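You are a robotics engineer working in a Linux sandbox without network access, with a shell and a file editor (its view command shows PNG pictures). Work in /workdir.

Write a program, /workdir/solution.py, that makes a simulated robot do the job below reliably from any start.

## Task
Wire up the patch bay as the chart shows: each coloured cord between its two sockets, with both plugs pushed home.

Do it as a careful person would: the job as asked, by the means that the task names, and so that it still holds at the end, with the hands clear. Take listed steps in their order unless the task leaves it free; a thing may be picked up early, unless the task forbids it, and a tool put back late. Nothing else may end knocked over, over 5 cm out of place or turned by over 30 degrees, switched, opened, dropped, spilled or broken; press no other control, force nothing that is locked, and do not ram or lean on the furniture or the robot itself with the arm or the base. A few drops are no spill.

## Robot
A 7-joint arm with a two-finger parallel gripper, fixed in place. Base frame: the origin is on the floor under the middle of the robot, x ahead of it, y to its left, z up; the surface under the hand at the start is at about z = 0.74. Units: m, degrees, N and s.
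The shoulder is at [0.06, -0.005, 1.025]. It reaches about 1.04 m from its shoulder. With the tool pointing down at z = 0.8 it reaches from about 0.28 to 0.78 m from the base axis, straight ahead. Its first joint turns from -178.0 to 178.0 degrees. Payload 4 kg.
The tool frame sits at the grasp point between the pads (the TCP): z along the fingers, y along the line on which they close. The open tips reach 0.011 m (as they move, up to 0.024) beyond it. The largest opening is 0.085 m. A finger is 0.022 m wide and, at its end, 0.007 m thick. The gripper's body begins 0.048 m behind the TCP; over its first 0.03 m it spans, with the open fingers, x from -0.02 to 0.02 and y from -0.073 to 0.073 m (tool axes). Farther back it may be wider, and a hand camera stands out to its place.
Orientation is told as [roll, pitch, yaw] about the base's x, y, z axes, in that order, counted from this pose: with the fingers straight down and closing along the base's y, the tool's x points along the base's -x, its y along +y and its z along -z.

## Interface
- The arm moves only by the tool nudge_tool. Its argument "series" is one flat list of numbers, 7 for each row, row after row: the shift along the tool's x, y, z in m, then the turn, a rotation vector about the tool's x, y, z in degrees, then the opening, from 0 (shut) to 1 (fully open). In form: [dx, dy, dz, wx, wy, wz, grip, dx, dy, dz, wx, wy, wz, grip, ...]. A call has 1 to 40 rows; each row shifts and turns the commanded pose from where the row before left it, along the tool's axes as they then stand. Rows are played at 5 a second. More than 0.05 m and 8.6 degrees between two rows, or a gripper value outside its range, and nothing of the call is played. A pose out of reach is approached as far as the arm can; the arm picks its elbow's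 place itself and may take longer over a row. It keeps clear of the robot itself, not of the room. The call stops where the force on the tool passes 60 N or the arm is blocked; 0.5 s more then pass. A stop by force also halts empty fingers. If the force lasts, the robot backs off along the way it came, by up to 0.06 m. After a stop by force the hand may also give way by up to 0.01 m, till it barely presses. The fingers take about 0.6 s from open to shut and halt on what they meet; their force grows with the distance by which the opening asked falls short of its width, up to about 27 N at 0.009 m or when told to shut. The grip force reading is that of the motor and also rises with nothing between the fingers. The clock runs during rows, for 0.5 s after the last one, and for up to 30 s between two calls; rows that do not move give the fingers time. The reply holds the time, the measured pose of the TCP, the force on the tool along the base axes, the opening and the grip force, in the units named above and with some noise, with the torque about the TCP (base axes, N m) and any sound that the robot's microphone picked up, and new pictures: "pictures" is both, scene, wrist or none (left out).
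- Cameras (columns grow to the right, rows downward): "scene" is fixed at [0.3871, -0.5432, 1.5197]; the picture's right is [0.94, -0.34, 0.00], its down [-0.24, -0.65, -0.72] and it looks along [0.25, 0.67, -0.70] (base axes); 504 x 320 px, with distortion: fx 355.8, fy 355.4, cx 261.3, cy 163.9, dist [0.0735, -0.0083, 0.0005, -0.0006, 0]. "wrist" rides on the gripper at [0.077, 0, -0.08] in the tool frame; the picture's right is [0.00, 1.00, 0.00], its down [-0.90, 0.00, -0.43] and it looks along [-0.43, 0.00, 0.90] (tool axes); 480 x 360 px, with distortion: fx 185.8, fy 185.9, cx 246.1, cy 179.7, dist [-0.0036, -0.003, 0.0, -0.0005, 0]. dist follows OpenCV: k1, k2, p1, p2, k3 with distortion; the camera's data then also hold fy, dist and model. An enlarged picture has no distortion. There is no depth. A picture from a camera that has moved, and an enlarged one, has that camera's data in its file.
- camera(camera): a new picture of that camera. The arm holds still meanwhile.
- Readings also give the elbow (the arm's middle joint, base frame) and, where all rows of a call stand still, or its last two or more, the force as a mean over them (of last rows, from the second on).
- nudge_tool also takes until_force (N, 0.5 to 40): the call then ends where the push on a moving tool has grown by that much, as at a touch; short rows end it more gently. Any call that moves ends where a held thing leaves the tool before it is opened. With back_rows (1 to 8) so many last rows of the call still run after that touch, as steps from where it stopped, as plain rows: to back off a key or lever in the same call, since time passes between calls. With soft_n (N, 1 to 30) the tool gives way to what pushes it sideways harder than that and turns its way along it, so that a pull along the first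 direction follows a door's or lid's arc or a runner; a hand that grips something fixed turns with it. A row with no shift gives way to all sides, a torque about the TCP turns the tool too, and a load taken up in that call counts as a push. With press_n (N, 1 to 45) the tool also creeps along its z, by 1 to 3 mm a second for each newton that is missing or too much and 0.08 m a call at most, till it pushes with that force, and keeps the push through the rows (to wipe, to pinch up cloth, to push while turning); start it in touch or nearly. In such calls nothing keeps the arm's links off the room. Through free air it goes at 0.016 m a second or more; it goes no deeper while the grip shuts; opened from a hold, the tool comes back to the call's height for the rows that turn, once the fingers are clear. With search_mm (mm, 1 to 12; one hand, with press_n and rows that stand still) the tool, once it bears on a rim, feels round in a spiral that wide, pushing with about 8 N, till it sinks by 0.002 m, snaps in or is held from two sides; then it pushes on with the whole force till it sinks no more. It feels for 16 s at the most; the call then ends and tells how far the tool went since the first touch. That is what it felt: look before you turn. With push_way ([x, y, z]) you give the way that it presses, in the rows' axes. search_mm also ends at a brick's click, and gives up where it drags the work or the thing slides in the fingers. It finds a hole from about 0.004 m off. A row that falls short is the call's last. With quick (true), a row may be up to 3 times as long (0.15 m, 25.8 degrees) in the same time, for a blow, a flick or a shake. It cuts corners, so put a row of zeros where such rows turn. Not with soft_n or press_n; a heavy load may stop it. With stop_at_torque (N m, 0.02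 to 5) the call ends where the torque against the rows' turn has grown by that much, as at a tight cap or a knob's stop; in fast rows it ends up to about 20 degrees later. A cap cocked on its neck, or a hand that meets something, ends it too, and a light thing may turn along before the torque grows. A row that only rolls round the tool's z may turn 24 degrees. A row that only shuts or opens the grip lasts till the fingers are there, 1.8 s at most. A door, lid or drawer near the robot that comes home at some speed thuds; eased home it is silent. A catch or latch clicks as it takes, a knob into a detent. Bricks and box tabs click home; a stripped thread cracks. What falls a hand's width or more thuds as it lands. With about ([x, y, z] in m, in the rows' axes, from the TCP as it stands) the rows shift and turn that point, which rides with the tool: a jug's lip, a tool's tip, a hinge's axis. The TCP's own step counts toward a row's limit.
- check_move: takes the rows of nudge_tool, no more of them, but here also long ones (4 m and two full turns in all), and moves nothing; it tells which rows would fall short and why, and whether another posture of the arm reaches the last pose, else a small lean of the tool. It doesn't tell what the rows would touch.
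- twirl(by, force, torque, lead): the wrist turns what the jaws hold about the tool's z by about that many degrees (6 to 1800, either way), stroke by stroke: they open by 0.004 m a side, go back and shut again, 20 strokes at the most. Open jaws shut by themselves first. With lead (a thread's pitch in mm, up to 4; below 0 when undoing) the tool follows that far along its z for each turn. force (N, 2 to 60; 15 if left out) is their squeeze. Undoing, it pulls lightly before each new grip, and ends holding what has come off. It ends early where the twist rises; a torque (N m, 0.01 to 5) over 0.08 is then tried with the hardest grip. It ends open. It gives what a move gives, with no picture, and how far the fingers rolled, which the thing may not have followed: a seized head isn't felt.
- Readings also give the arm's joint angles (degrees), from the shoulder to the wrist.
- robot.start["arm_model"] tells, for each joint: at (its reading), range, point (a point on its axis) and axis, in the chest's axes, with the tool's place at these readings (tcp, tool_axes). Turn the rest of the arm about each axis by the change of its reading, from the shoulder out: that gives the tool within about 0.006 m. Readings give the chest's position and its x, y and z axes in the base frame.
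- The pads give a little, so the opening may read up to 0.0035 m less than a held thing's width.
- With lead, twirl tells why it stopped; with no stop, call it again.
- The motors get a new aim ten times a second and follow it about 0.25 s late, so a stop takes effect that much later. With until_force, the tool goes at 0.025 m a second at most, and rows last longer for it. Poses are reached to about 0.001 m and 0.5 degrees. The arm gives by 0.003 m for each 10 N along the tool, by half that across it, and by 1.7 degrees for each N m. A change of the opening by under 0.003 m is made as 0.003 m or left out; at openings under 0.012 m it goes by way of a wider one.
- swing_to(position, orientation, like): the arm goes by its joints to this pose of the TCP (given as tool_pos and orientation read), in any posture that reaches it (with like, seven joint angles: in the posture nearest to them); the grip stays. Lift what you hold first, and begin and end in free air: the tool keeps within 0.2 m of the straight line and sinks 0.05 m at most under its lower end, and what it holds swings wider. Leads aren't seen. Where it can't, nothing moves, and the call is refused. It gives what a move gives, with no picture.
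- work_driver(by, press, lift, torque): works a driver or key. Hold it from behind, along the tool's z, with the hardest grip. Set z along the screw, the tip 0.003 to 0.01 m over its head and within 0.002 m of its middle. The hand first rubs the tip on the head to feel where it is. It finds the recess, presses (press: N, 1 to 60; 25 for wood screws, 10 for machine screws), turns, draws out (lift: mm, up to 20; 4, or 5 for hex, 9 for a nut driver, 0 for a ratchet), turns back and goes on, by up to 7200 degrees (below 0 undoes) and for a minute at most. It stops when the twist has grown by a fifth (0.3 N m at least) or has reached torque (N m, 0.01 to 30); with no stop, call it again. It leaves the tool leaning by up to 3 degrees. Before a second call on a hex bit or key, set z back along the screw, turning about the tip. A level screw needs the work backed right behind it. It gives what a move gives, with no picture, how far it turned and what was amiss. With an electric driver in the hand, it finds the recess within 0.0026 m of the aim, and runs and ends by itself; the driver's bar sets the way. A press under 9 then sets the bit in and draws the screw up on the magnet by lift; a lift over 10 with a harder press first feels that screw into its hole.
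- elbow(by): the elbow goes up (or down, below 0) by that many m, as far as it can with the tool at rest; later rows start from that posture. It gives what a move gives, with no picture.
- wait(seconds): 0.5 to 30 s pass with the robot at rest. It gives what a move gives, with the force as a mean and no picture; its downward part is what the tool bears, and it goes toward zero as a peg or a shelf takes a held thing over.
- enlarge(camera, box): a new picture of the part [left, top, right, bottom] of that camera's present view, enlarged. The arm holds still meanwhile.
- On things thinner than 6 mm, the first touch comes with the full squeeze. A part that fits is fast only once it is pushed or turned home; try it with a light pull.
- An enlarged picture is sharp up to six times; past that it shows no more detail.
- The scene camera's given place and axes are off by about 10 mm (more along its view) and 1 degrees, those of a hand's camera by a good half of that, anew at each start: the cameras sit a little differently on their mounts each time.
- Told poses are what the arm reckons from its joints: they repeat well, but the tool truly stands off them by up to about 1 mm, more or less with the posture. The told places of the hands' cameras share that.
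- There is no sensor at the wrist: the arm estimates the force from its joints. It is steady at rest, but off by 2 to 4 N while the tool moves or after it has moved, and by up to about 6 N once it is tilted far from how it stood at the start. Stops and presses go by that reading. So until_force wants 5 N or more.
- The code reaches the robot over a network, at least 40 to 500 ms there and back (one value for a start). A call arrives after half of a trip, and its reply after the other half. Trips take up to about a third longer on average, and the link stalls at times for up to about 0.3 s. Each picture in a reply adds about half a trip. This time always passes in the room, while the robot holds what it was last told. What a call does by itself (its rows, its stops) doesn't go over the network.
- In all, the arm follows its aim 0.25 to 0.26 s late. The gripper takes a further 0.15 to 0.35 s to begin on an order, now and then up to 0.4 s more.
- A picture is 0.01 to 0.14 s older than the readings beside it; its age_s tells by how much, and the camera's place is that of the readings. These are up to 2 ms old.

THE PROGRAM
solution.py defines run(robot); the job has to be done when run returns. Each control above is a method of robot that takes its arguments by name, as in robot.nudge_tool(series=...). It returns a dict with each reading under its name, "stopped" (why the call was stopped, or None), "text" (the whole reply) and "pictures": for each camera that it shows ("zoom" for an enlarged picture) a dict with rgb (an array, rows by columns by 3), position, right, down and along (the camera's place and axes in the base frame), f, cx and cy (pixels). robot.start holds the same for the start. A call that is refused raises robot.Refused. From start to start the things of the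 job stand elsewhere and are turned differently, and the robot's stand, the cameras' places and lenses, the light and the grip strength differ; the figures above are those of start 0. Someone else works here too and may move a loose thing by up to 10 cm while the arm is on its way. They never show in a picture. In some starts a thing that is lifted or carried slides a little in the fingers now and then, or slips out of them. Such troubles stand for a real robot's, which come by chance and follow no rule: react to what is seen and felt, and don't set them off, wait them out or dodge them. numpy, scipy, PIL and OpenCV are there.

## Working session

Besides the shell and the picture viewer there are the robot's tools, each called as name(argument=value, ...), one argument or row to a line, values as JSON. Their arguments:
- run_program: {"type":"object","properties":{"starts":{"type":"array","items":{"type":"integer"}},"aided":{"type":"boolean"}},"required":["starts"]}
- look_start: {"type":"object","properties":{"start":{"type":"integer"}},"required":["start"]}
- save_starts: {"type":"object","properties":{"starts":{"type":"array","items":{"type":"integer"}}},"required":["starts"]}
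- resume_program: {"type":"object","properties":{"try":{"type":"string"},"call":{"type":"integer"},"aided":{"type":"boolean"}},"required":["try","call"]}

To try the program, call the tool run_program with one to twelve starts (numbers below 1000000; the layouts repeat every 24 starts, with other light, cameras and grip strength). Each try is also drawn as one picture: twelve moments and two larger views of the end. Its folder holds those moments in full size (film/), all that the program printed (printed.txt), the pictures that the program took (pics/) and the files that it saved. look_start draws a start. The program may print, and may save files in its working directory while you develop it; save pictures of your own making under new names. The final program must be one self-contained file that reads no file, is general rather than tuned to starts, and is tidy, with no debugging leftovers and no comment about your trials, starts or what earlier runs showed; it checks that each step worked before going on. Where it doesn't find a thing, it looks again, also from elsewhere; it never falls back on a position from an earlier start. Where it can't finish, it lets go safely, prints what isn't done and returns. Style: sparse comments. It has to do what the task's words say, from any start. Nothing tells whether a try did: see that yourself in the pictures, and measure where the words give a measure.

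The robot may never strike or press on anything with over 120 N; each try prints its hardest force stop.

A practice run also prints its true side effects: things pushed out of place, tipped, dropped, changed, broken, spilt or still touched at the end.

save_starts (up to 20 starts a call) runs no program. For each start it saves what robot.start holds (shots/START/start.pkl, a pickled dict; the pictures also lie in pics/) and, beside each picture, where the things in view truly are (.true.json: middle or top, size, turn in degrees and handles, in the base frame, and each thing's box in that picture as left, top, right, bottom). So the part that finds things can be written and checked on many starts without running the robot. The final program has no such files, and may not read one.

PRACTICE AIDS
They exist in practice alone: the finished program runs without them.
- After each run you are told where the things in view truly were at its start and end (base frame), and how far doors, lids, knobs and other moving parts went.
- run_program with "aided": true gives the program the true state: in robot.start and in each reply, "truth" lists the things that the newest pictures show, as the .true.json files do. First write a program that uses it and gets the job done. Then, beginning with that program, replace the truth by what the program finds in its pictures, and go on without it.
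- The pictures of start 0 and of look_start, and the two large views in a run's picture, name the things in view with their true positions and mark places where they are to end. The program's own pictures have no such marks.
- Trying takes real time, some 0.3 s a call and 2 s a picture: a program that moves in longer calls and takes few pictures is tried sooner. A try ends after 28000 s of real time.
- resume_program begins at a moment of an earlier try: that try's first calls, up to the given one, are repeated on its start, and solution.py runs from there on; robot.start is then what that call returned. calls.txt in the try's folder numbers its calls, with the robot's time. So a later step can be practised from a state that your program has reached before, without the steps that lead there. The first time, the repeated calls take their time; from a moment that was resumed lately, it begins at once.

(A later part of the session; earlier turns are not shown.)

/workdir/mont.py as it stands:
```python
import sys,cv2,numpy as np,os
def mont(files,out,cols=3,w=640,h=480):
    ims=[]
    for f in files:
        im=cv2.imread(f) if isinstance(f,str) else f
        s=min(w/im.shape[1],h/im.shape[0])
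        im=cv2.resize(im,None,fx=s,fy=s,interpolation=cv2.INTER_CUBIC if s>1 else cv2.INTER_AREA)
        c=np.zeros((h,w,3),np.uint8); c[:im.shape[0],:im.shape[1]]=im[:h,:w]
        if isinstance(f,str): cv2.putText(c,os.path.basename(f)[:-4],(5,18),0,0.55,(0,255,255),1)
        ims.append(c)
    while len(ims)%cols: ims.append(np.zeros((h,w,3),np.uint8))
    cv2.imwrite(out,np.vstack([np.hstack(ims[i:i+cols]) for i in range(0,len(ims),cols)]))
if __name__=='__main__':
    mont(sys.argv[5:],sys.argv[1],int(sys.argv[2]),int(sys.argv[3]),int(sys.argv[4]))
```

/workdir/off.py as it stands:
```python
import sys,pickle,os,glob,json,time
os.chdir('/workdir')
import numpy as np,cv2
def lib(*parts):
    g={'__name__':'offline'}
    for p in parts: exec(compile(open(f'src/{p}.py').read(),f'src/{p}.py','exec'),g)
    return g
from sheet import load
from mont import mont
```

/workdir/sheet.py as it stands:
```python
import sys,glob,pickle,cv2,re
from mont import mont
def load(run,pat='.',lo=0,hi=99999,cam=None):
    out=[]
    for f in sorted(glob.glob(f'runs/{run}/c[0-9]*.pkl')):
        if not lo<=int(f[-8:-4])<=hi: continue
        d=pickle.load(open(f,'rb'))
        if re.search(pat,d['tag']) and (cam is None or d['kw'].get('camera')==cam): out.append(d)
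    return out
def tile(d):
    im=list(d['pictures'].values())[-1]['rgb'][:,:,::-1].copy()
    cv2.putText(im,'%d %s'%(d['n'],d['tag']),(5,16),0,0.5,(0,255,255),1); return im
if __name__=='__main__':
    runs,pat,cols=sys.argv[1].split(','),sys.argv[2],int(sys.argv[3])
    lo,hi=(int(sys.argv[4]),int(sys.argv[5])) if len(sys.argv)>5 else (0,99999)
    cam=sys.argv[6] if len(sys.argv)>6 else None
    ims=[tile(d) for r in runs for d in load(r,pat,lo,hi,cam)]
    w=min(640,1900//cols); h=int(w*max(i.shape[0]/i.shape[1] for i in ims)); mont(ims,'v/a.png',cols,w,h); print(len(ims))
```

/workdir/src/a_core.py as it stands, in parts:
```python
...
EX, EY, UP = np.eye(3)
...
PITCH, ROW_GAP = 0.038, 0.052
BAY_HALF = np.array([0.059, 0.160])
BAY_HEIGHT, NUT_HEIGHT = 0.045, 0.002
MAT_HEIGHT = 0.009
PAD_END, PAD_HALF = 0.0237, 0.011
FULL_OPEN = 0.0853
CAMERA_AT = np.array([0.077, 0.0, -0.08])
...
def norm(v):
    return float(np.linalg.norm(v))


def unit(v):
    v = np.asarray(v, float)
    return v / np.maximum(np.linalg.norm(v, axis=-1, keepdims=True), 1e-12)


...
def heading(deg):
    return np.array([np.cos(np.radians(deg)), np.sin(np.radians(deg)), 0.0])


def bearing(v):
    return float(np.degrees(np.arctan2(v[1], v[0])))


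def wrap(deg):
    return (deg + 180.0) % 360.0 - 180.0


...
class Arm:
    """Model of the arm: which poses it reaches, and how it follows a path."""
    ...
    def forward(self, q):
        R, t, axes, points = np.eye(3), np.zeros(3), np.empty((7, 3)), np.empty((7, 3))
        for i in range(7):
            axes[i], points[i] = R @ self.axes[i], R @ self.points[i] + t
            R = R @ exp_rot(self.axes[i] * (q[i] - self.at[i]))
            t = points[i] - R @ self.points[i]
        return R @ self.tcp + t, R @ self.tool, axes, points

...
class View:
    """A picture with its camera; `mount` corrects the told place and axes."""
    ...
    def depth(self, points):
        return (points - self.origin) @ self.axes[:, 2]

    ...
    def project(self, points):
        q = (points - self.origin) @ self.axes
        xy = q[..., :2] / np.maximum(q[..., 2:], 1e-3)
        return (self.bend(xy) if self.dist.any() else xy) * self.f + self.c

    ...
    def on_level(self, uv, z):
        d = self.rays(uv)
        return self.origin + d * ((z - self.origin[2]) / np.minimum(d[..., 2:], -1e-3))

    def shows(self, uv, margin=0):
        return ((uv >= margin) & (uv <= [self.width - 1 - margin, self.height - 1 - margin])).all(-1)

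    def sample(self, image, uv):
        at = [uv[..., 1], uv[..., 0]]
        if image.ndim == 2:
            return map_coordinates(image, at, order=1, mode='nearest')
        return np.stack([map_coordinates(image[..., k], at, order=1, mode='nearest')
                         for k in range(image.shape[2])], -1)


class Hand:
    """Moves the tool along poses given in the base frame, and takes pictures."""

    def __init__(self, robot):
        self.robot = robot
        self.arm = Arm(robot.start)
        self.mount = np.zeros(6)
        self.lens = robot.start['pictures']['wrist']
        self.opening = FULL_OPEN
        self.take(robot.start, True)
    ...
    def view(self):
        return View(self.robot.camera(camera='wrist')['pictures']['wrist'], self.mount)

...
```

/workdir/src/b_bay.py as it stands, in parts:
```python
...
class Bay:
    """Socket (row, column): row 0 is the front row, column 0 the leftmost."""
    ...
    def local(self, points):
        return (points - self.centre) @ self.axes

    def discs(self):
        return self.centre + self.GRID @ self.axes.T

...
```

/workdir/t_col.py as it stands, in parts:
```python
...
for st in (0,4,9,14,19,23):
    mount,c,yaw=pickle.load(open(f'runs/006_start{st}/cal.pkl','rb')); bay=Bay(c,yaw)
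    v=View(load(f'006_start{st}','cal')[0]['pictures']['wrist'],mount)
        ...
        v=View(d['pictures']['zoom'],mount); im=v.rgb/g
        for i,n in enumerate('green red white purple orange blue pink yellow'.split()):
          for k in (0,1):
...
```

```bash
cd /workdir && cat > src/c_sight.py <<'E'

# ---------------------------------------------------------------- plugs and chart in pictures

# Hue, saturation and spread of hue, with the table's grey as neutral.
COLOURS = {'red': (358, 0.68, 10), 'orange': (22, 0.70, 8), 'yellow': (48, 0.69, 10), 'green': (131, 0.47, 18),
           'blue': (224, 0.63, 15), 'purple': (265, 0.42, 16), 'pink': (335, 0.33, 14), 'white': None}


class Plug:
    """A plug by the middle of its barrel and the direction of its tip."""

    def __init__(self, centre, axis, score=1.0):
        self.centre, self.axis, self.score = np.array(centre, float), unit(axis), score

    def at(self, along):
        return self.centre + along * self.axis

    def in_tool(self, p, R):
        return Plug((self.centre - p) @ R, self.axis @ R, self.score)

    def in_room(self, p, R):
        return Plug(p + R @ self.centre, R @ self.axis, self.score)

    def balls(self):
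        outline = ((46, 3.2), (38, 3.2), (30, 3.2), (22, 3.2), (13, 7), (7, 7.3), (0, 7.3), (-7, 7.3), (-13, 5.5),
                   (-21, 4), (-28, 3))
        return np.array([[*self.at(along / 1000), radius / 1000] for along, radius in outline])


def underside(centre, axis):
    rise, reach = axis[..., 2], np.hypot(axis[..., 0], axis[..., 1])
    return centre[..., 2] + np.minimum(-BARREL_END * np.abs(rise) - BARREL * reach, (TO_TIP - SHAFT) * rise - SHAFT)


def ramp(x, zero, one):
    return np.clip((x - zero) / (one - zero), 0, 1)


def tints(rgb):
    a, b = rgb[..., 0] - (rgb[..., 1] + rgb[..., 2]) / 2, (rgb[..., 1] - rgb[..., 2]) * 0.866
    value = rgb.max(-1) + 1e-3
    return np.degrees(np.arctan2(b, a)), np.hypot(a, b) / value, value


def likeness(view, grey, colour, width):
    """How much each pixel looks like the colour, for things about `width` pixels wide."""
    rgb = cv2.GaussianBlur((view.rgb / grey).astype(np.float32), (0, 0), max(0.6, width / 30))
    hue, saturation, value = tints(rgb)
    if COLOURS[colour]:
        own_hue, own_saturation, spread = COLOURS[colour]
        like = ramp(np.abs(wrap(hue - own_hue)), 1.5 * spread, 0.7 * spread) * ramp(value, 0.08, 0.2)
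        like *= ramp(saturation / own_saturation, 0.4, 0.8) * ramp(saturation / own_saturation, 2.0, 1.6)
    else:
        shrink = min(1.0, 5 / width)
        small = cv2.resize(np.uint8(np.clip(value * 100, 0, 255)), None, fx=shrink, fy=shrink,
                           interpolation=cv2.INTER_AREA)
        ground = cv2.resize(cv2.medianBlur(small, 23), (view.width, view.height)) / 100 + 1e-3
        like = ramp(value / ground, 1.06, 1.25) * ramp(saturation, 0.24, 0.14) * ramp(value, 0.45, 0.75)
    return cv2.GaussianBlur(like.astype(np.float32), (0, 0), max(0.5, width / 22))


def blobs(like, least, most):
    """Middles and radii of the thickest patches, thickest first."""
    room = cv2.GaussianBlur(cv2.distanceTransform(np.uint8(like > 0.45), cv2.DIST_L2, 5), (0, 0), least / 2)
    peak = (room >= cv2.dilate(room, np.ones((3, 3), np.uint8))) & (room > least) & (room < most)
    found = []
    for v, u in sorted(zip(*np.nonzero(peak)), key=lambda at: -room[at]):
        if all(np.hypot(u - other[0], v - other[1]) > 1.6 * other[2] for other in found):
            found.append((u, v, room[v, u]))
    return np.array(found, float).reshape(-1, 3)


def arc(along, radius, angles):
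    return [(along, radius * np.sin(np.radians(a)), radius * np.cos(np.radians(a))) for a in angles]


# Points (along, across, towards the camera; mm) on a plug's barrel, beside it, on its metal and on its tail.
PATTERN = [[point for along in (-11.5, -6, 0, 6, 12) for point in arc(along, 7.3, (-56, -27, 0, 27, 56))],
           [(along, side * across, 0) for side in (1, -1) for along, across in
            ((-9, 8.6), (0, 8.6), (9, 8.6), (-9, 11), (0, 11), (9, 11), (-16.5, 7), (-21, 7))],
           arc(15.2, 6.7, (-45, 0, 45)) + arc(18, 6.7, (-45, 0, 45)) + [(28, 0, 3), (36, 0, 3), (44, 0, 3)],
           [(-16.5, 0, 4.5), (-20, 0, 4), (-24, 0, 3), (-30, 0, 2.3)]]
PATTERN_POINTS = np.concatenate(PATTERN) / 1000
PATTERN_PARTS = np.repeat(np.diag([1 / len(part) for part in PATTERN]), [len(part) for part in PATTERN], 0)


class Sight:
    """One picture, searched for plugs of one colour that lie about as far away as `near`."""

    def __init__(self, view, grey, colour, near):
        self.view = view
        self.width = 2 * BARREL * view.f[0] / max(view.depth(near), 0.05)
        self.like = likeness(view, grey, colour, self.width)

    def spots(self):
        return blobs(self.like, 0.23 * self.width, 0.95 * self.width)[:30, :2]

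    def match(self, centres, axes):
        across = unit(np.cross(axes, centres - self.view.origin))
        frames = np.stack([axes, across, np.cross(axes, across)], -2)
        uv = self.view.project(centres[..., None, :] + PATTERN_POINTS @ frames)
        barrel, beside, metal, tail = np.moveaxis(self.view.sample(self.like, uv) @ PATTERN_PARTS, -1, 0)
        seen = self.view.shows(uv[..., :len(PATTERN[0]), :]).mean(-1)
        return seen * barrel * (1 - 0.7 * beside) * (1 - 0.6 * metal) * (0.7 + 0.3 * tail)


def climb(score, spread, rounds=9, samples=160):
    """The offsets near zero that score best, found by sampling ever more narrowly."""
    random = np.random.default_rng(0)
    best, cover = np.zeros(len(spread)), np.diag(np.square(spread))
    for _ in range(rounds):
        tries = best + random.standard_normal((samples, len(best))) @ np.linalg.cholesky(cover).T
        tries[0] = best
        good = tries[np.argsort(-score(tries))[:samples // 8]]
        best, cover = good.mean(0), 0.3 * cover + np.cov(good.T)
    return best


def fit_plug(sights, guess, levels, free=True):
    """Refine a plug's pose; unless free, its height and slope stay as they are."""
    side = unit(np.cross(UP, guess.axis) + 1e-6 * EX)
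    rise = np.cross(guess.axis, side)

    def pose(x):
        x = x * [1, 1, free, 1, free]
        return guess.centre + x[..., :3], unit(guess.axis + x[..., 3:4] * side + x[..., 4:] * rise)

    def match(centres, axes):
        return np.mean([sight.match(centres, axes) for sight in sights], 0)

    def score(x):
        centres, axes = pose(x)
        low = underside(centres, axes)
        afloat = np.abs(low[:, None] - levels).min(1)
        return match(centres, axes) - 0.04 * ramp(afloat, 0, 0.004) - 0.3 * ramp(levels[0] - low, 0.001, 0.02)

    centre, axis = pose(climb(score, [0.003, 0.003, 0.004, 0.15, 0.2]))
    return Plug(centre, axis, float(match(centre, axis)))


def crossing(a, u, b, v):
    """Where two rays pass each other, and how closely."""
    s, t = np.linalg.lstsq(np.column_stack([u, -v]), b - a, rcond=None)[0]
    return (a + s * u + b + t * v) / 2, norm(a + s * u - b - t * v)


def find_plugs(sights, levels, allowed):
    """Plugs seen in one or two pictures, best first; one picture shows only those on a level."""
    spots = [sight.spots() for sight in sights]
    seeds = [point for sight, uv in zip(sights, spots) for level in levels
             for point in sight.view.on_level(uv, level + BARREL)]
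    slopes = (0, -30)
    if len(sights) > 1:
        a, b = sights[0].view, sights[-1].view
        pairs = [crossing(a.origin, u, b.origin, v) for u in a.rays(spots[0]) for v in b.rays(spots[-1])]
        seeds += [point for point, gap in pairs if gap < 0.008 and 0 < point[2] - levels[0] < 0.2]
        slopes = (0, 25, -20, -40, -60, -80)
    axes = np.array([heading(way) * np.cos(np.radians(slope)) + UP * np.sin(np.radians(slope))
                     for slope in slopes for way in range(0, 360, 15)])
    axes, slides = np.tile(axes, (3, 1)), np.repeat([0, -0.005, 0.005], len(axes))[:, None]
    guesses = []
    for seed in filter(allowed, seeds):
        centres = seed + slides * axes
        scores = np.mean([sight.match(centres, axes) for sight in sights], 0)
        guesses.append(Plug(centres[scores.argmax()], axes[scores.argmax()], scores.max()))
    found = [fit_plug(sights, guess, levels, len(sights) > 1) for guess in distinct(guesses, 0.004)[:7]
             if guess.score > 0.25]
    eye = sights[0].view.origin
    return distinct([plug for plug in found if allowed(plug.centre)], 0.011, eye)


def distinct(plugs, apart, eye=None):
    """The best of plugs that lie close together, or behind each other as seen from the eye."""
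    kept = []
    for plug in sorted(plugs, key=lambda plug: -plug.score):
        gaps = [plug.centre - other.centre for other in kept]
        if eye is not None:
            gaps = [np.cross(gap, unit(plug.centre - eye)) for gap in gaps]
        if all(norm(gap) > apart for gap in gaps):
            kept.append(plug)
    return kept


def chart_dots(view, grey, near):
    """For each colour, the two patches that look most like dots on a dark ground."""
    size = 0.02 * view.f[0] / view.depth(near)
    _, saturation, value = tints(cv2.GaussianBlur((view.rgb / grey).astype(np.float32), (0, 0), 1.0))
    ring = np.array([heading(way)[:2] for way in range(0, 360, 15)])
    dots = {}
    for colour in COLOURS:
        like, found = likeness(view, grey, colour, size), []
        for u, v, radius in blobs(like, 0.2 * size, 0.9 * size)[:40]:
            around = np.array([u, v]) + (1.5 * radius + 2.5) * ring
            dark = (view.sample(value, around) < 0.8 * value[int(v), int(u)]) & (view.sample(saturation, around) < 0.3)
            if dark.mean() > 0.55:
                found.append((dark.mean() * min(radius, 0.45 * size), u, v))
        dots[colour] = np.array(sorted(found)[-2:]).reshape(-1, 3)[:, 1:]
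    return dots


def read_dots(view, dots):
    """The chart's colours and dots, socket by socket; None unless they form two even rows of eight."""
    if any(len(pair) < 2 for pair in dots.values()):
        return None
    names, uv = np.repeat(list(dots), 2), np.concatenate(list(dots.values()))
    rays = view.rays(uv)
    rows = np.argsort(rays[:, 2] / rays[:, 0]).reshape(2, 8)
    order = np.concatenate([row[np.argsort(-rays[row, 1] / rays[row, 0])] for row in rows])
    grid = Bay.GRID[:, :2]
    H = cv2.findHomography(uv[order], grid)[0]
    if H is None or np.abs(cv2.perspectiveTransform(uv[order][None], H)[0] - grid).max() > 0.2 * PITCH:
        return None
    return [str(name) for name in names[order]], rays[order]
E
python3 - <<'E'
s=open('/workdir/src/a_core.py').read()
s=s.replace("PAD_END, PAD_HALF = 0.0237, 0.011\n","BARREL, SHAFT = 0.0073, 0.0032\nTO_TIP, TO_COLLAR, BARREL_END, TO_CORD = 0.0495, 0.0195, 0.0135, -0.0245\nPAD_END, PAD_START, PAD_HALF = 0.0237, -0.014, 0.011\n")
open('/workdir/src/a_core.py','w').write(s)
E
cat > t_sight.py <<'E'
from off import *
globals().update(lib('a_core','b_bay','c_sight','dev'))
G={0:[148.6,158.6,159],4:[84.2,92.4,92],9:[130.6,140.2,142],14:[137.9,148.9,150],19:[143.8,142,131.2],23:[140.9,139.5,129.3]}
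ims=[]
for st in (0,4,9,14,19,23):
    mount,c,yaw=pickle.load(open(f'runs/006_start{st}/cal.pkl','rb')); bay=Bay(c,yaw); g=np.array(G[st])
    for d in load(f'006_start{st}','chart'):
        v=View(list(d['pictures'].values())[-1],mount); dots=chart_dots(v,g,bay.at(0.3,0,0.12)); r=read_dots(v,dots)
        print(st,[len(x) for x in dots.values()],r and ''.join(n[0] if n!='pink' else 'k' for n in r[0]))
        im=v.rgb[:,:,::-1].copy()
        for n,P in dots.items():
            for u in P: cv2.circle(im,tuple(u.astype(int)),3,(0,0,0),-1); cv2.putText(im,n[:2],tuple(u.astype(int)+5),0,0.5,(0,255,255),1)
        if 'zoom' in d['pictures']: ims.append(im)
    D=load(f'006_start{st}','mats'); V=[View(list(d['pictures'].values())[-1],mount) for d in D]
    levels=bay.table+np.array([0,MAT_HEIGHT,BAY_HEIGHT])
    for side,cols,vs in ((1,'green red white purple',V[:4]),(-1,'orange blue pink yellow',V[4:])):
        T=bay.at(0.06,side*0.25,-0.03)
        for col in cols.split():
            out=[]
            for use in ([0],[1,3]):
                t0=time.time(); S=[Sight(vs[k],g,col,T) for k in use]
                P=find_plugs(S,levels[:2] if len(use)==1 else levels,lambda p:norm(p-T)<0.4)
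                out.append(' '.join('%.2f'%p.score+(str((p.at(0.0135)*1000).round().astype(int).tolist())+'%d/%d'%(bearing(p.axis),np.degrees(np.arcsin(p.axis[2]))) if k<2 else '') for k,p in enumerate(P[:3]))+' %.1fs'%(time.time()-t0))
            if st in(0,4,23): print(' ',col,' | '.join(out))
mont(ims,'v/a.png',3,480,360)
E
python3 t_sight.py
```

```text
0 [2, 2, 2, 2, 2, 2, 2, 2] None
0 [2, 2, 2, 2, 2, 1, 2, 2] None
  green 0.92[527, 476, 741]-80/-29 0.91[560, 473, 747]-90/0 0.62 0.2s | 0.49[561, 473, 748]-89/-2 0.42[522, 469, 758]-102/25 0.3s
  red 0.90[596, 471, 756]-90/0 0.88[630, 471, 756]-89/0 0.1s | 0.94[597, 471, 756]-91/0 0.92[630, 471, 756]-91/0 0.70 0.4s
  white 0.74[718, 471, 747]-84/0 0.70[682, 477, 747]-44/-29 0.68 0.2s | 0.78[671, 470, 758]-89/4 0.76[705, 470, 758]-89/4 0.3s
  purple 0.68[744, 472, 756]-86/0 0.0s | 0.87[744, 471, 756]-90/0 0.83[778, 471, 756]-90/0 0.54 0.2s
  orange 0.91[523, -15, 747]90/0 0.88[559, -15, 747]89/0 0.54 0.1s | 0.49[559, -15, 747]91/-2 0.48[523, -15, 747]91/-2 0.2s
  blue 0.91[596, -11, 756]90/0 0.87[630, -11, 756]89/0 0.1s | 0.94[596, -11, 756]91/0 0.90[630, -11, 756]90/0 0.42 0.2s
  pink 0.74[711, -14, 747]90/0 0.73[678, -15, 747]88/0 0.66 0.1s | 0.87[704, -10, 756]91/0 0.85[671, -11, 755]92/1 0.2s
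  yellow 0.76[764, -25, 741]38/-29 0.72[800, -25, 741]35/-29 0.1s | 0.84[744, -11, 756]91/0 0.66[686, 14, 804]139/31 0.43 0.2s
4 [2, 2, 2, 2, 2, 2, 1, 2] None
4 [2, 2, 2, 2, 2, 2, 1, 2] None
  green 0.94[574, 274, 747]-89/0 0.92[607, 276, 751]-73/-29 0.55 0.1s | 0.49[574, 273, 749]-90/0 0.48[609, 274, 747]-86/-6 0.2s
  red 0.90[645, 272, 756]-90/0 0.86[681, 276, 751]-61/-29 0.1s | 0.93[646, 272, 754]-91/0 0.91[679, 272, 754]-90/0 0.71 0.2s
  white 0.68[604, 106, 749]-6/-29 0.59[723, 160, 743]47/-28 0.55 0.1s | 0.70[720, 272, 757]-88/3 0.68[755, 272, 756]-88/2 0.5s
  purple 0.46[802, 277, 737]-131/-29 0.0s | 0.85[792, 272, 756]-90/0 0.68[724, 262, 803]-154/31 0.49 0.2s
  orange 0.92[574, -214, 747]90/0 0.89[606, -210, 756]89/0 0.55 0.1s | 0.85[607, -210, 754]89/0 0.48[574, -214, 747]91/-3 0.2s
  blue 0.89[646, -211, 756]90/0 0.86[680, -210, 756]89/0 0.1s | 0.94[646, -210, 755]91/0 0.91[680, -210, 755]90/0 0.47 0.2s
  pink 0.81[727, -214, 747]91/0 0.77[763, -212, 747]89/0 0.70 0.1s | 0.88[754, -210, 754]92/1 0.87[720, -210, 755]91/0 0.45 0.2s
  yellow 0.79[805, -215, 747]89/0 0.73[846, -222, 742]36/-29 0.1s | 0.56[800, -213, 749]93/2 0.42[838, -216, 747]85/-3 0.36 0.2s
9 [2, 2, 2, 2, 2, 2, 1, 2] None
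9 [2, 2, 2, 2, 2, 2, 1, 2] None
14 [2, 2, 2, 2, 2, 2, 1, 2] None
14 [2, 2, 2, 2, 2, 2, 1, 2] None
19 [2, 2, 2, 2, 2, 2, 1, 2] None
19 [2, 2, 2, 2, 2, 2, 1, 2] None
23 [2, 1, 2, 2, 2, 2, 2, 2] None
23 [2, 1, 2, 2, 2, 1, 1, 2] None
  green 0.95[523, 271, 747]-90/0 0.92[555, 270, 756]-89/0 0.60 0.1s | 0.49[558, 271, 748]-87/-7 0.1s
  red 0.89[594, 270, 756]-89/0 0.87[628, 270, 756]-88/0 0.1s | 0.91[630, 270, 755]-90/0 0.57[600, 271, 747]-89/-1 0.50 0.2s
  white 0.69[632, -40, 748]-34/-25 0.62[578, 104, 749]-6/-29 0.54 0.1s | 0.71[711, 272, 752]-81/-3 0.69[679, 273, 747]-80/-5 0.4s
  purple 0.70[742, 272, 756]-86/0 0.0s | 0.88[743, 271, 755]-90/0 0.86[776, 272, 755]-91/0 0.68 0.2s
  orange 0.87[528, -217, 747]88/0 0.83[563, -218, 747]87/0 0.50 0.1s | 0.77[561, -214, 754]88/0 0.47[528, -216, 747]89/-2 0.2s
  blue 0.84[599, -216, 756]89/0 0.80[634, -217, 756]85/0 0.1s | 0.90[600, -215, 755]89/0 0.86[633, -216, 755]89/0 0.69 0.3s
  pink 0.72[723, -231, 740]49/-29 0.64[685, -230, 743]54/-29 0.1s | 0.81[707, -218, 755]89/0 0.70[679, -221, 750]90/2 0.4s
  yellow 0.67[763, -233, 743]35/-29 0.61[802, -236, 740]32/-29 0.1s | 0.57[754, -225, 748]84/-5 0.38[775, -221, 761]36/-33 0.34 0.3s
```

View /workdir/v/a.png

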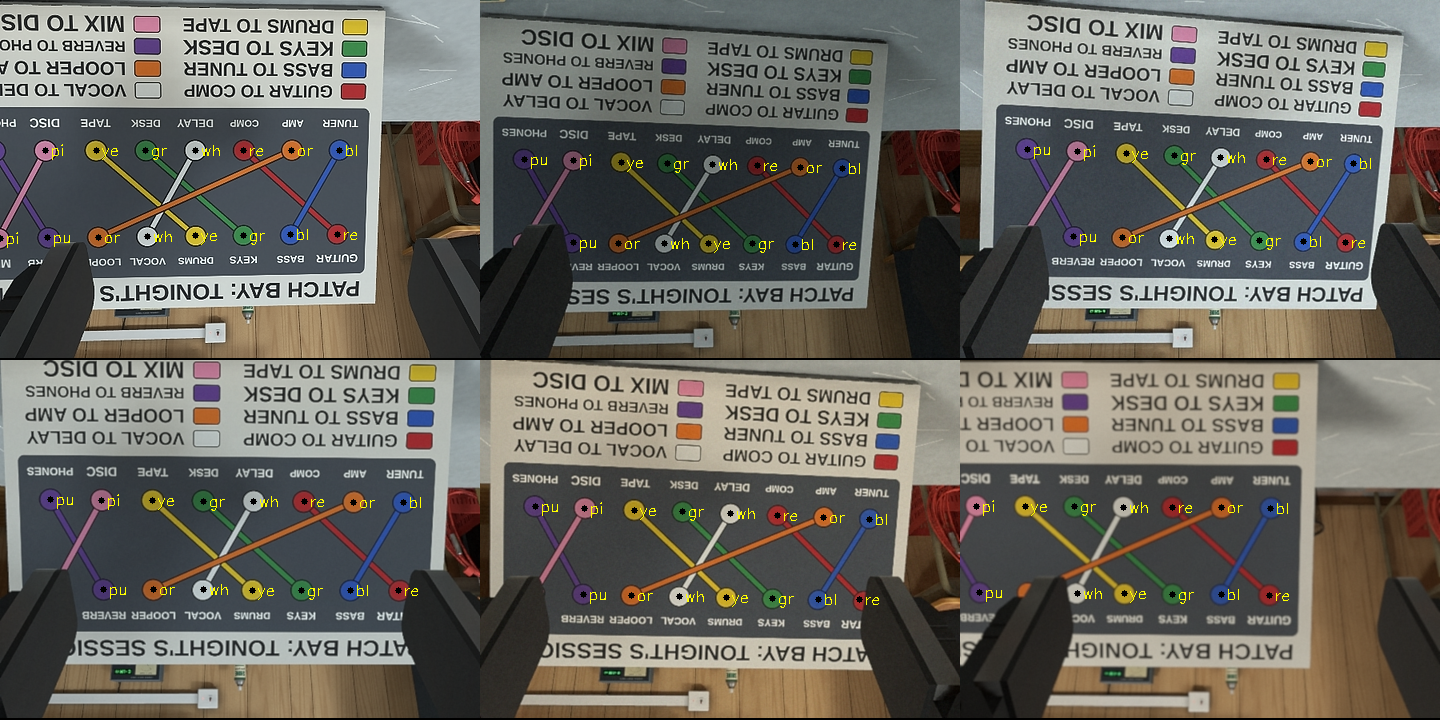

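```bash
cd /workdir && cat > t_w.py <<'E'
from off import *
globals().update(lib('a_core','b_bay','c_sight','dev'))
G={0:[148.6,158.6,159],4:[84.2,92.4,92],9:[130.6,140.2,142],14:[137.9,148.9,150],19:[143.8,142,131.2],23:[140.9,139.5,129.3]}
ims=[]
for st in (0,4,23):
    mount,c,yaw=pickle.load(open(f'runs/006_start{st}/cal.pkl','rb')); bay=Bay(c,yaw); g=np.array(G[st])
    D=load(f'006_start{st}','mats'); V=[View(list(d['pictures'].values())[-1],mount) for d in D]
    for k in (0,3):
        s=Sight(V[k],g,'white',bay.at(0.06,0.25,-0.03))
        ims+=[V[k].rgb[:,:,::-1].copy(),np.uint8(255*np.dstack([s.like]*3))]
mont(ims,'v/a.png',4,480,360)
E
python3 t_w.py
```

```text
(no output)
```

View /workdir/v/a.png

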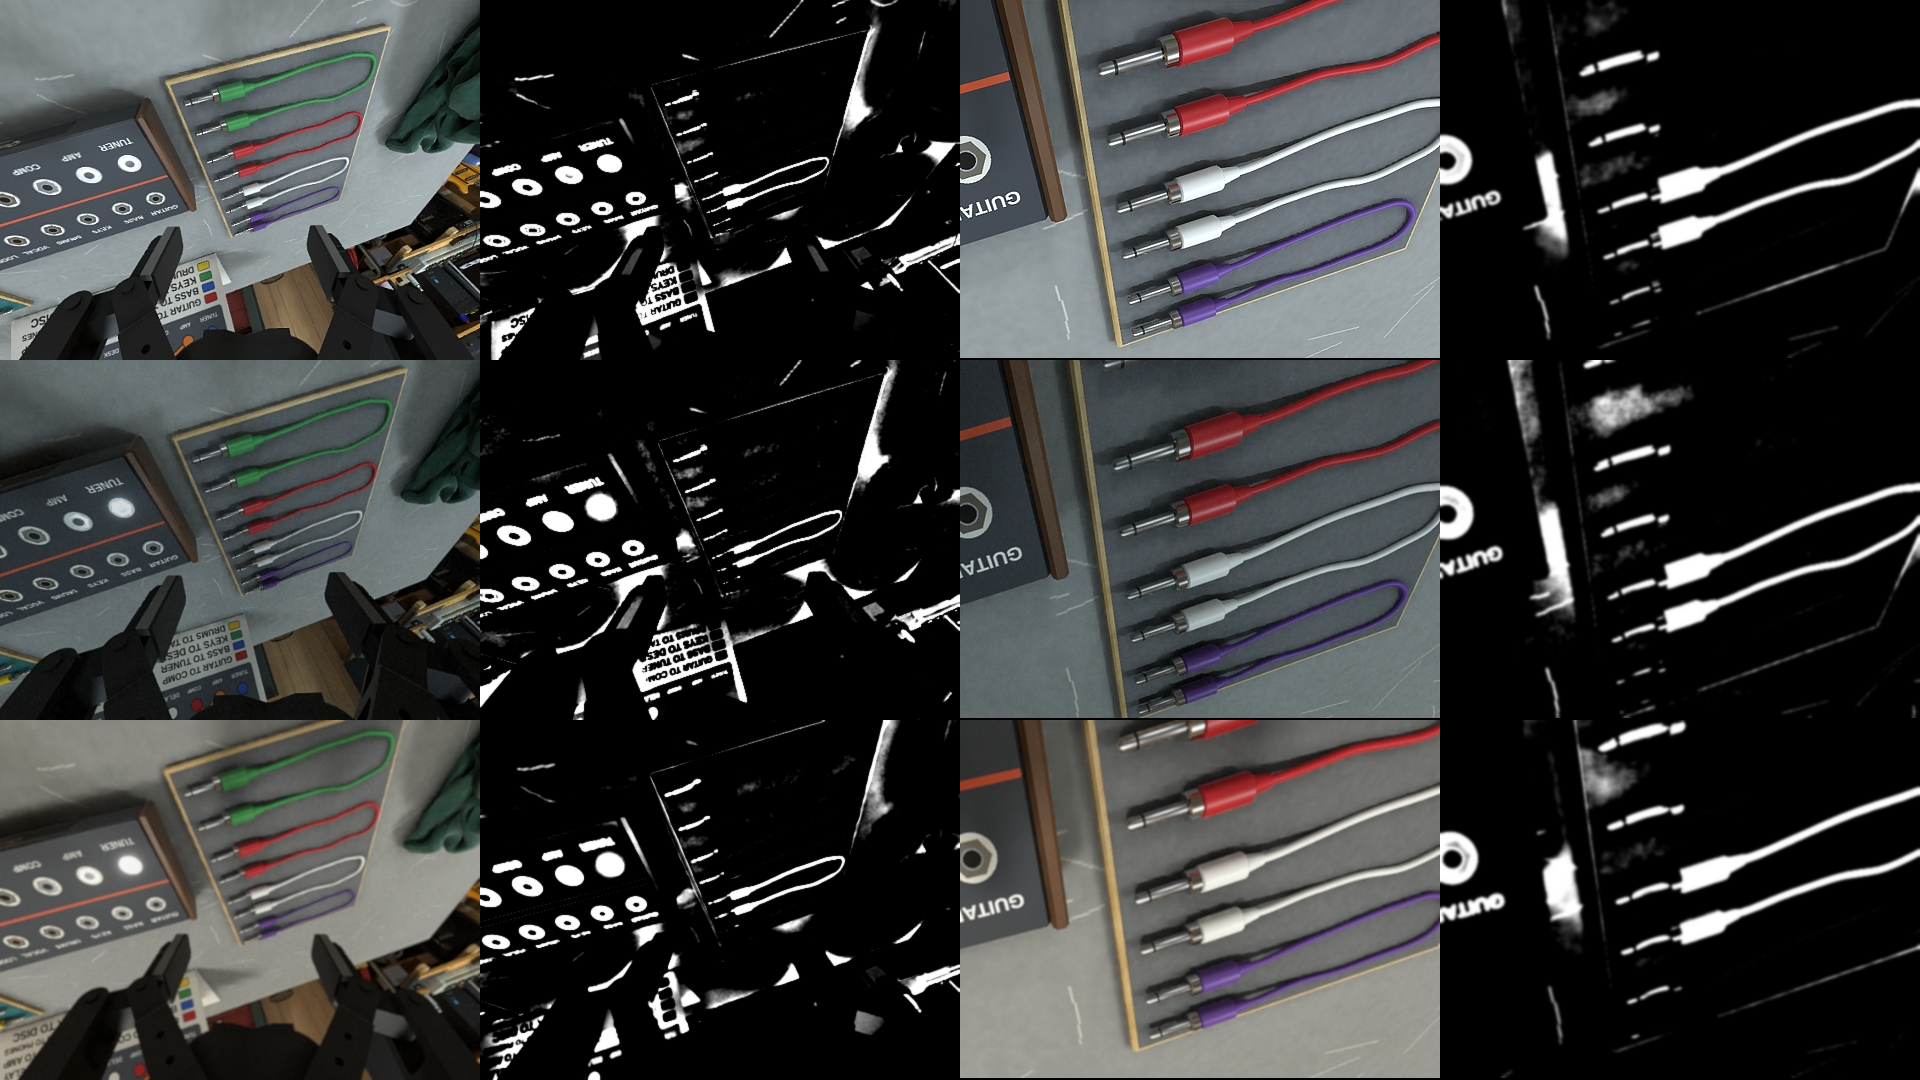

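```bash
cd /workdir && python3 - <<'E'
s=open('src/c_sight.py').read()
s=s.replace("arc(15.2, 6.7, (-45, 0, 45)) + arc(18, 6.7, (-45, 0, 45)) + [(28, 0, 3), (36, 0, 3), (44, 0, 3)],",
 "arc(15.2, 6.7, (-55, -25, 25, 55)) + arc(18, 6.7, (-45, 45)) + [(26, 4.5, 0), (26, -4.5, 0), (42, 0, 3), (54, 0, 0)],")
s=s.replace("(1 - 0.6 * metal) * (0.7 + 0.3 * tail)","(1 - 0.7 * metal) * (0.55 + 0.45 * tail)")
s=s.replace("def fit_plug(sights, guess, levels, free=True):","def fit_plug(sights, guess, bay, free=True):")
s=s.replace("""        low = underside(centres, axes)
        afloat = np.abs(low[:, None] - levels).min(1)
        return match(centres, axes) - 0.04 * ramp(afloat, 0, 0.004) - 0.3 * ramp(levels[0] - low, 0.001, 0.02)
""","""        gaps = underside(centres, axes)[:, None] - bay.floors(centres)
        return match(centres, axes) - 0.04 * ramp(np.abs(gaps).min(1), 0, 0.004) - ramp(-gaps[:, 0], 0.001, 0.03)
""")
s=s.replace("def find_plugs(sights, levels, allowed):","def find_plugs(sights, bay, allowed):")
s=s.replace("""    seeds = [point for sight, uv in zip(sights, spots) for level in levels
             for point in sight.view.on_level(uv, level + BARREL)]
""","""    seeds = [point for sight, uv in zip(sights, spots) for level in bay.table + np.array([0, MAT_HEIGHT, BAY_HEIGHT])
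             for point in sight.view.on_level(uv, level + BARREL)
             if np.abs(bay.floors(point) - level).min() < 1e-4 and not bay.hides(point, sight.view.origin)]
""")
s=s.replace("0 < point[2] - levels[0] < 0.2]","0.003 < point[2] - bay.floors(point)[0] < 0.2]")
s=s.replace("fit_plug(sights, guess, levels, len(sights) > 1)","fit_plug(sights, guess, bay, len(sights) > 1)")
s=s.replace("""    eye = sights[0].view.origin
    return distinct([plug for plug in found if allowed(plug.centre)], 0.011, eye)
""","""    found = [plug for plug in found if allowed(plug.centre)]
    for sight in sights:
        found = distinct(found, 0.009, sight.view.origin)
    return found
""")
open('src/c_sight.py','w').write(s)
s=open('src/b_bay.py').read()
s=s.replace("""    def discs(self):""","""    def covers(self, points):
        return (np.abs(self.local(points)[..., :2]) < BAY_HALF).all(-1)

    def hides(self, point, eye):
        rise = self.centre[2] - point[2]
        return rise > 0 and self.covers(point + (eye - point) * rise / (eye[2] - point[2]))

    def floors(self, points):
        \"\"\"The heights on which a thing at these points may lie, lowest first.\"\"\"
        return self.table + np.where(self.covers(points)[..., None], BAY_HEIGHT, [0, MAT_HEIGHT])

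    def discs(self):""")
open('src/b_bay.py','w').write(s)
s=open('t_sight.py').read()
s=s.replace("levels[:2] if len(use)==1 else levels","bay").replace("if st in(0,4,23):","if st in(0,4,23) and col in('white','red','yellow','purple'):")
open('t_sight.py','w').write(s)
E
python3 t_sight.py | grep -v None
python3 - <<'E'
import sys; sys.path.insert(0,'/workdir')
from off import *
globals().update(lib('a_core'))
a=Arm(pickle.load(open('shots/0/start.pkl','rb')))
for q in ([37,32,4,116,65,15,85],[67,44,46,122,69,-12,71],[26,28,7,127,-71,-7,-128],[0,26,-27,70,11,87,135],[18,35,-2,112,2,34,-111],[24,52,-46,142,-69,-62,-164],[20,70,0,28,0,60,90],[0,5,0,110,0,60,90],[0,5,80,110,0,60,90],[0,30,0,120,0,5,90],[0,30,0,120,70,35,90]):
    p,R,ax,pt=a.forward(np.radians(q)); w=pt[5]
    J=np.vstack([np.cross(ax,w-pt).T*3,ax.T]); print(q,np.linalg.svd(J)[1][-1].round(3))
E
```

```text
  red 0.90[596, 471, 756]-89/0 0.87[630, 471, 756]-89/0 0.1s | 0.92[596, 471, 756]-92/0 0.91[631, 471, 756]-90/0 0.21 0.4s
  white 0.80[715, 471, 747]-93/0 0.79[689, 476, 738]-59/-29 0.68 0.2s | 0.83[671, 471, 756]-91/0 0.82[705, 471, 756]-92/0 0.4s
  purple 0.67[744, 472, 756]-86/0 0.1s | 0.87[744, 471, 756]-90/0 0.82[777, 471, 756]-90/0 0.3s
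  yellow 0.74[764, -25, 741]38/-29 0.71[800, -25, 741]35/-29 0.1s | 0.84[744, -11, 756]91/0 0.42[787, -18, 747]88/-2 0.2s
  red 0.90[645, 272, 756]-90/0 0.85[681, 276, 751]-61/-29 0.1s | 0.92[646, 272, 754]-91/0 0.89[680, 272, 754]-90/0 0.3s
  white 0.60[721, 171, 747]79/0 0.58[579, 126, 787]-87/-29 0.53 0.2s | 0.75[721, 273, 754]-89/-1 0.71[754, 272, 755]-92/0 0.7s
  purple 0.66[793, 273, 756]-88/0 0.1s | 0.85[792, 272, 755]-91/0 0.49[837, 277, 746]-88/-2 0.2s
  yellow 0.79[805, -215, 747]89/0 0.72[846, -222, 742]36/-29 0.1s | 0.56[795, -208, 753]107/14 0.42[837, -216, 747]88/-3 0.3s
  red 0.88[595, 270, 756]-87/0 0.86[628, 270, 756]-89/0 0.1s | 0.90[630, 270, 755]-89/0 0.55[600, 271, 747]-89/-1 0.2s
  white 0.62[563, 125, 785]-28/-29 0.57[605, 119, 788]-73/-28 0.53 0.1s | 0.73[671, 270, 754]-93/1 0.73[704, 271, 755]-92/0 0.3s
  purple 0.68[742, 272, 756]-87/0 0.0s | 0.87[743, 271, 755]-90/0 0.86[776, 271, 755]-92/0 0.2s
  yellow 0.64[763, -232, 743]35/-29 0.60[801, -235, 740]39/-29 0.1s | 0.57[754, -224, 748]90/0 0.37[775, -221, 761]40/-33 0.2s
[37, 32, 4, 116, 65, 15, 85] 0.173
[67, 44, 46, 122, 69, -12, 71] 0.155
[26, 28, 7, 127, -71, -7, -128] 0.085
[0, 26, -27, 70, 11, 87, 135] 0.472
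[18, 35, -2, 112, 2, 34, -111] 0.554
[24, 52, -46, 142, -69, -62, -164] 0.351
[20, 70, 0, 28, 0, 60, 90] 0.211
[0, 5, 0, 110, 0, 60, 90] 0.551
[0, 5, 80, 110, 0, 60, 90] 0.147
[0, 30, 0, 120, 0, 5, 90] 0.335
[0, 30, 0, 120, 70, 35, 90] 0.292
```

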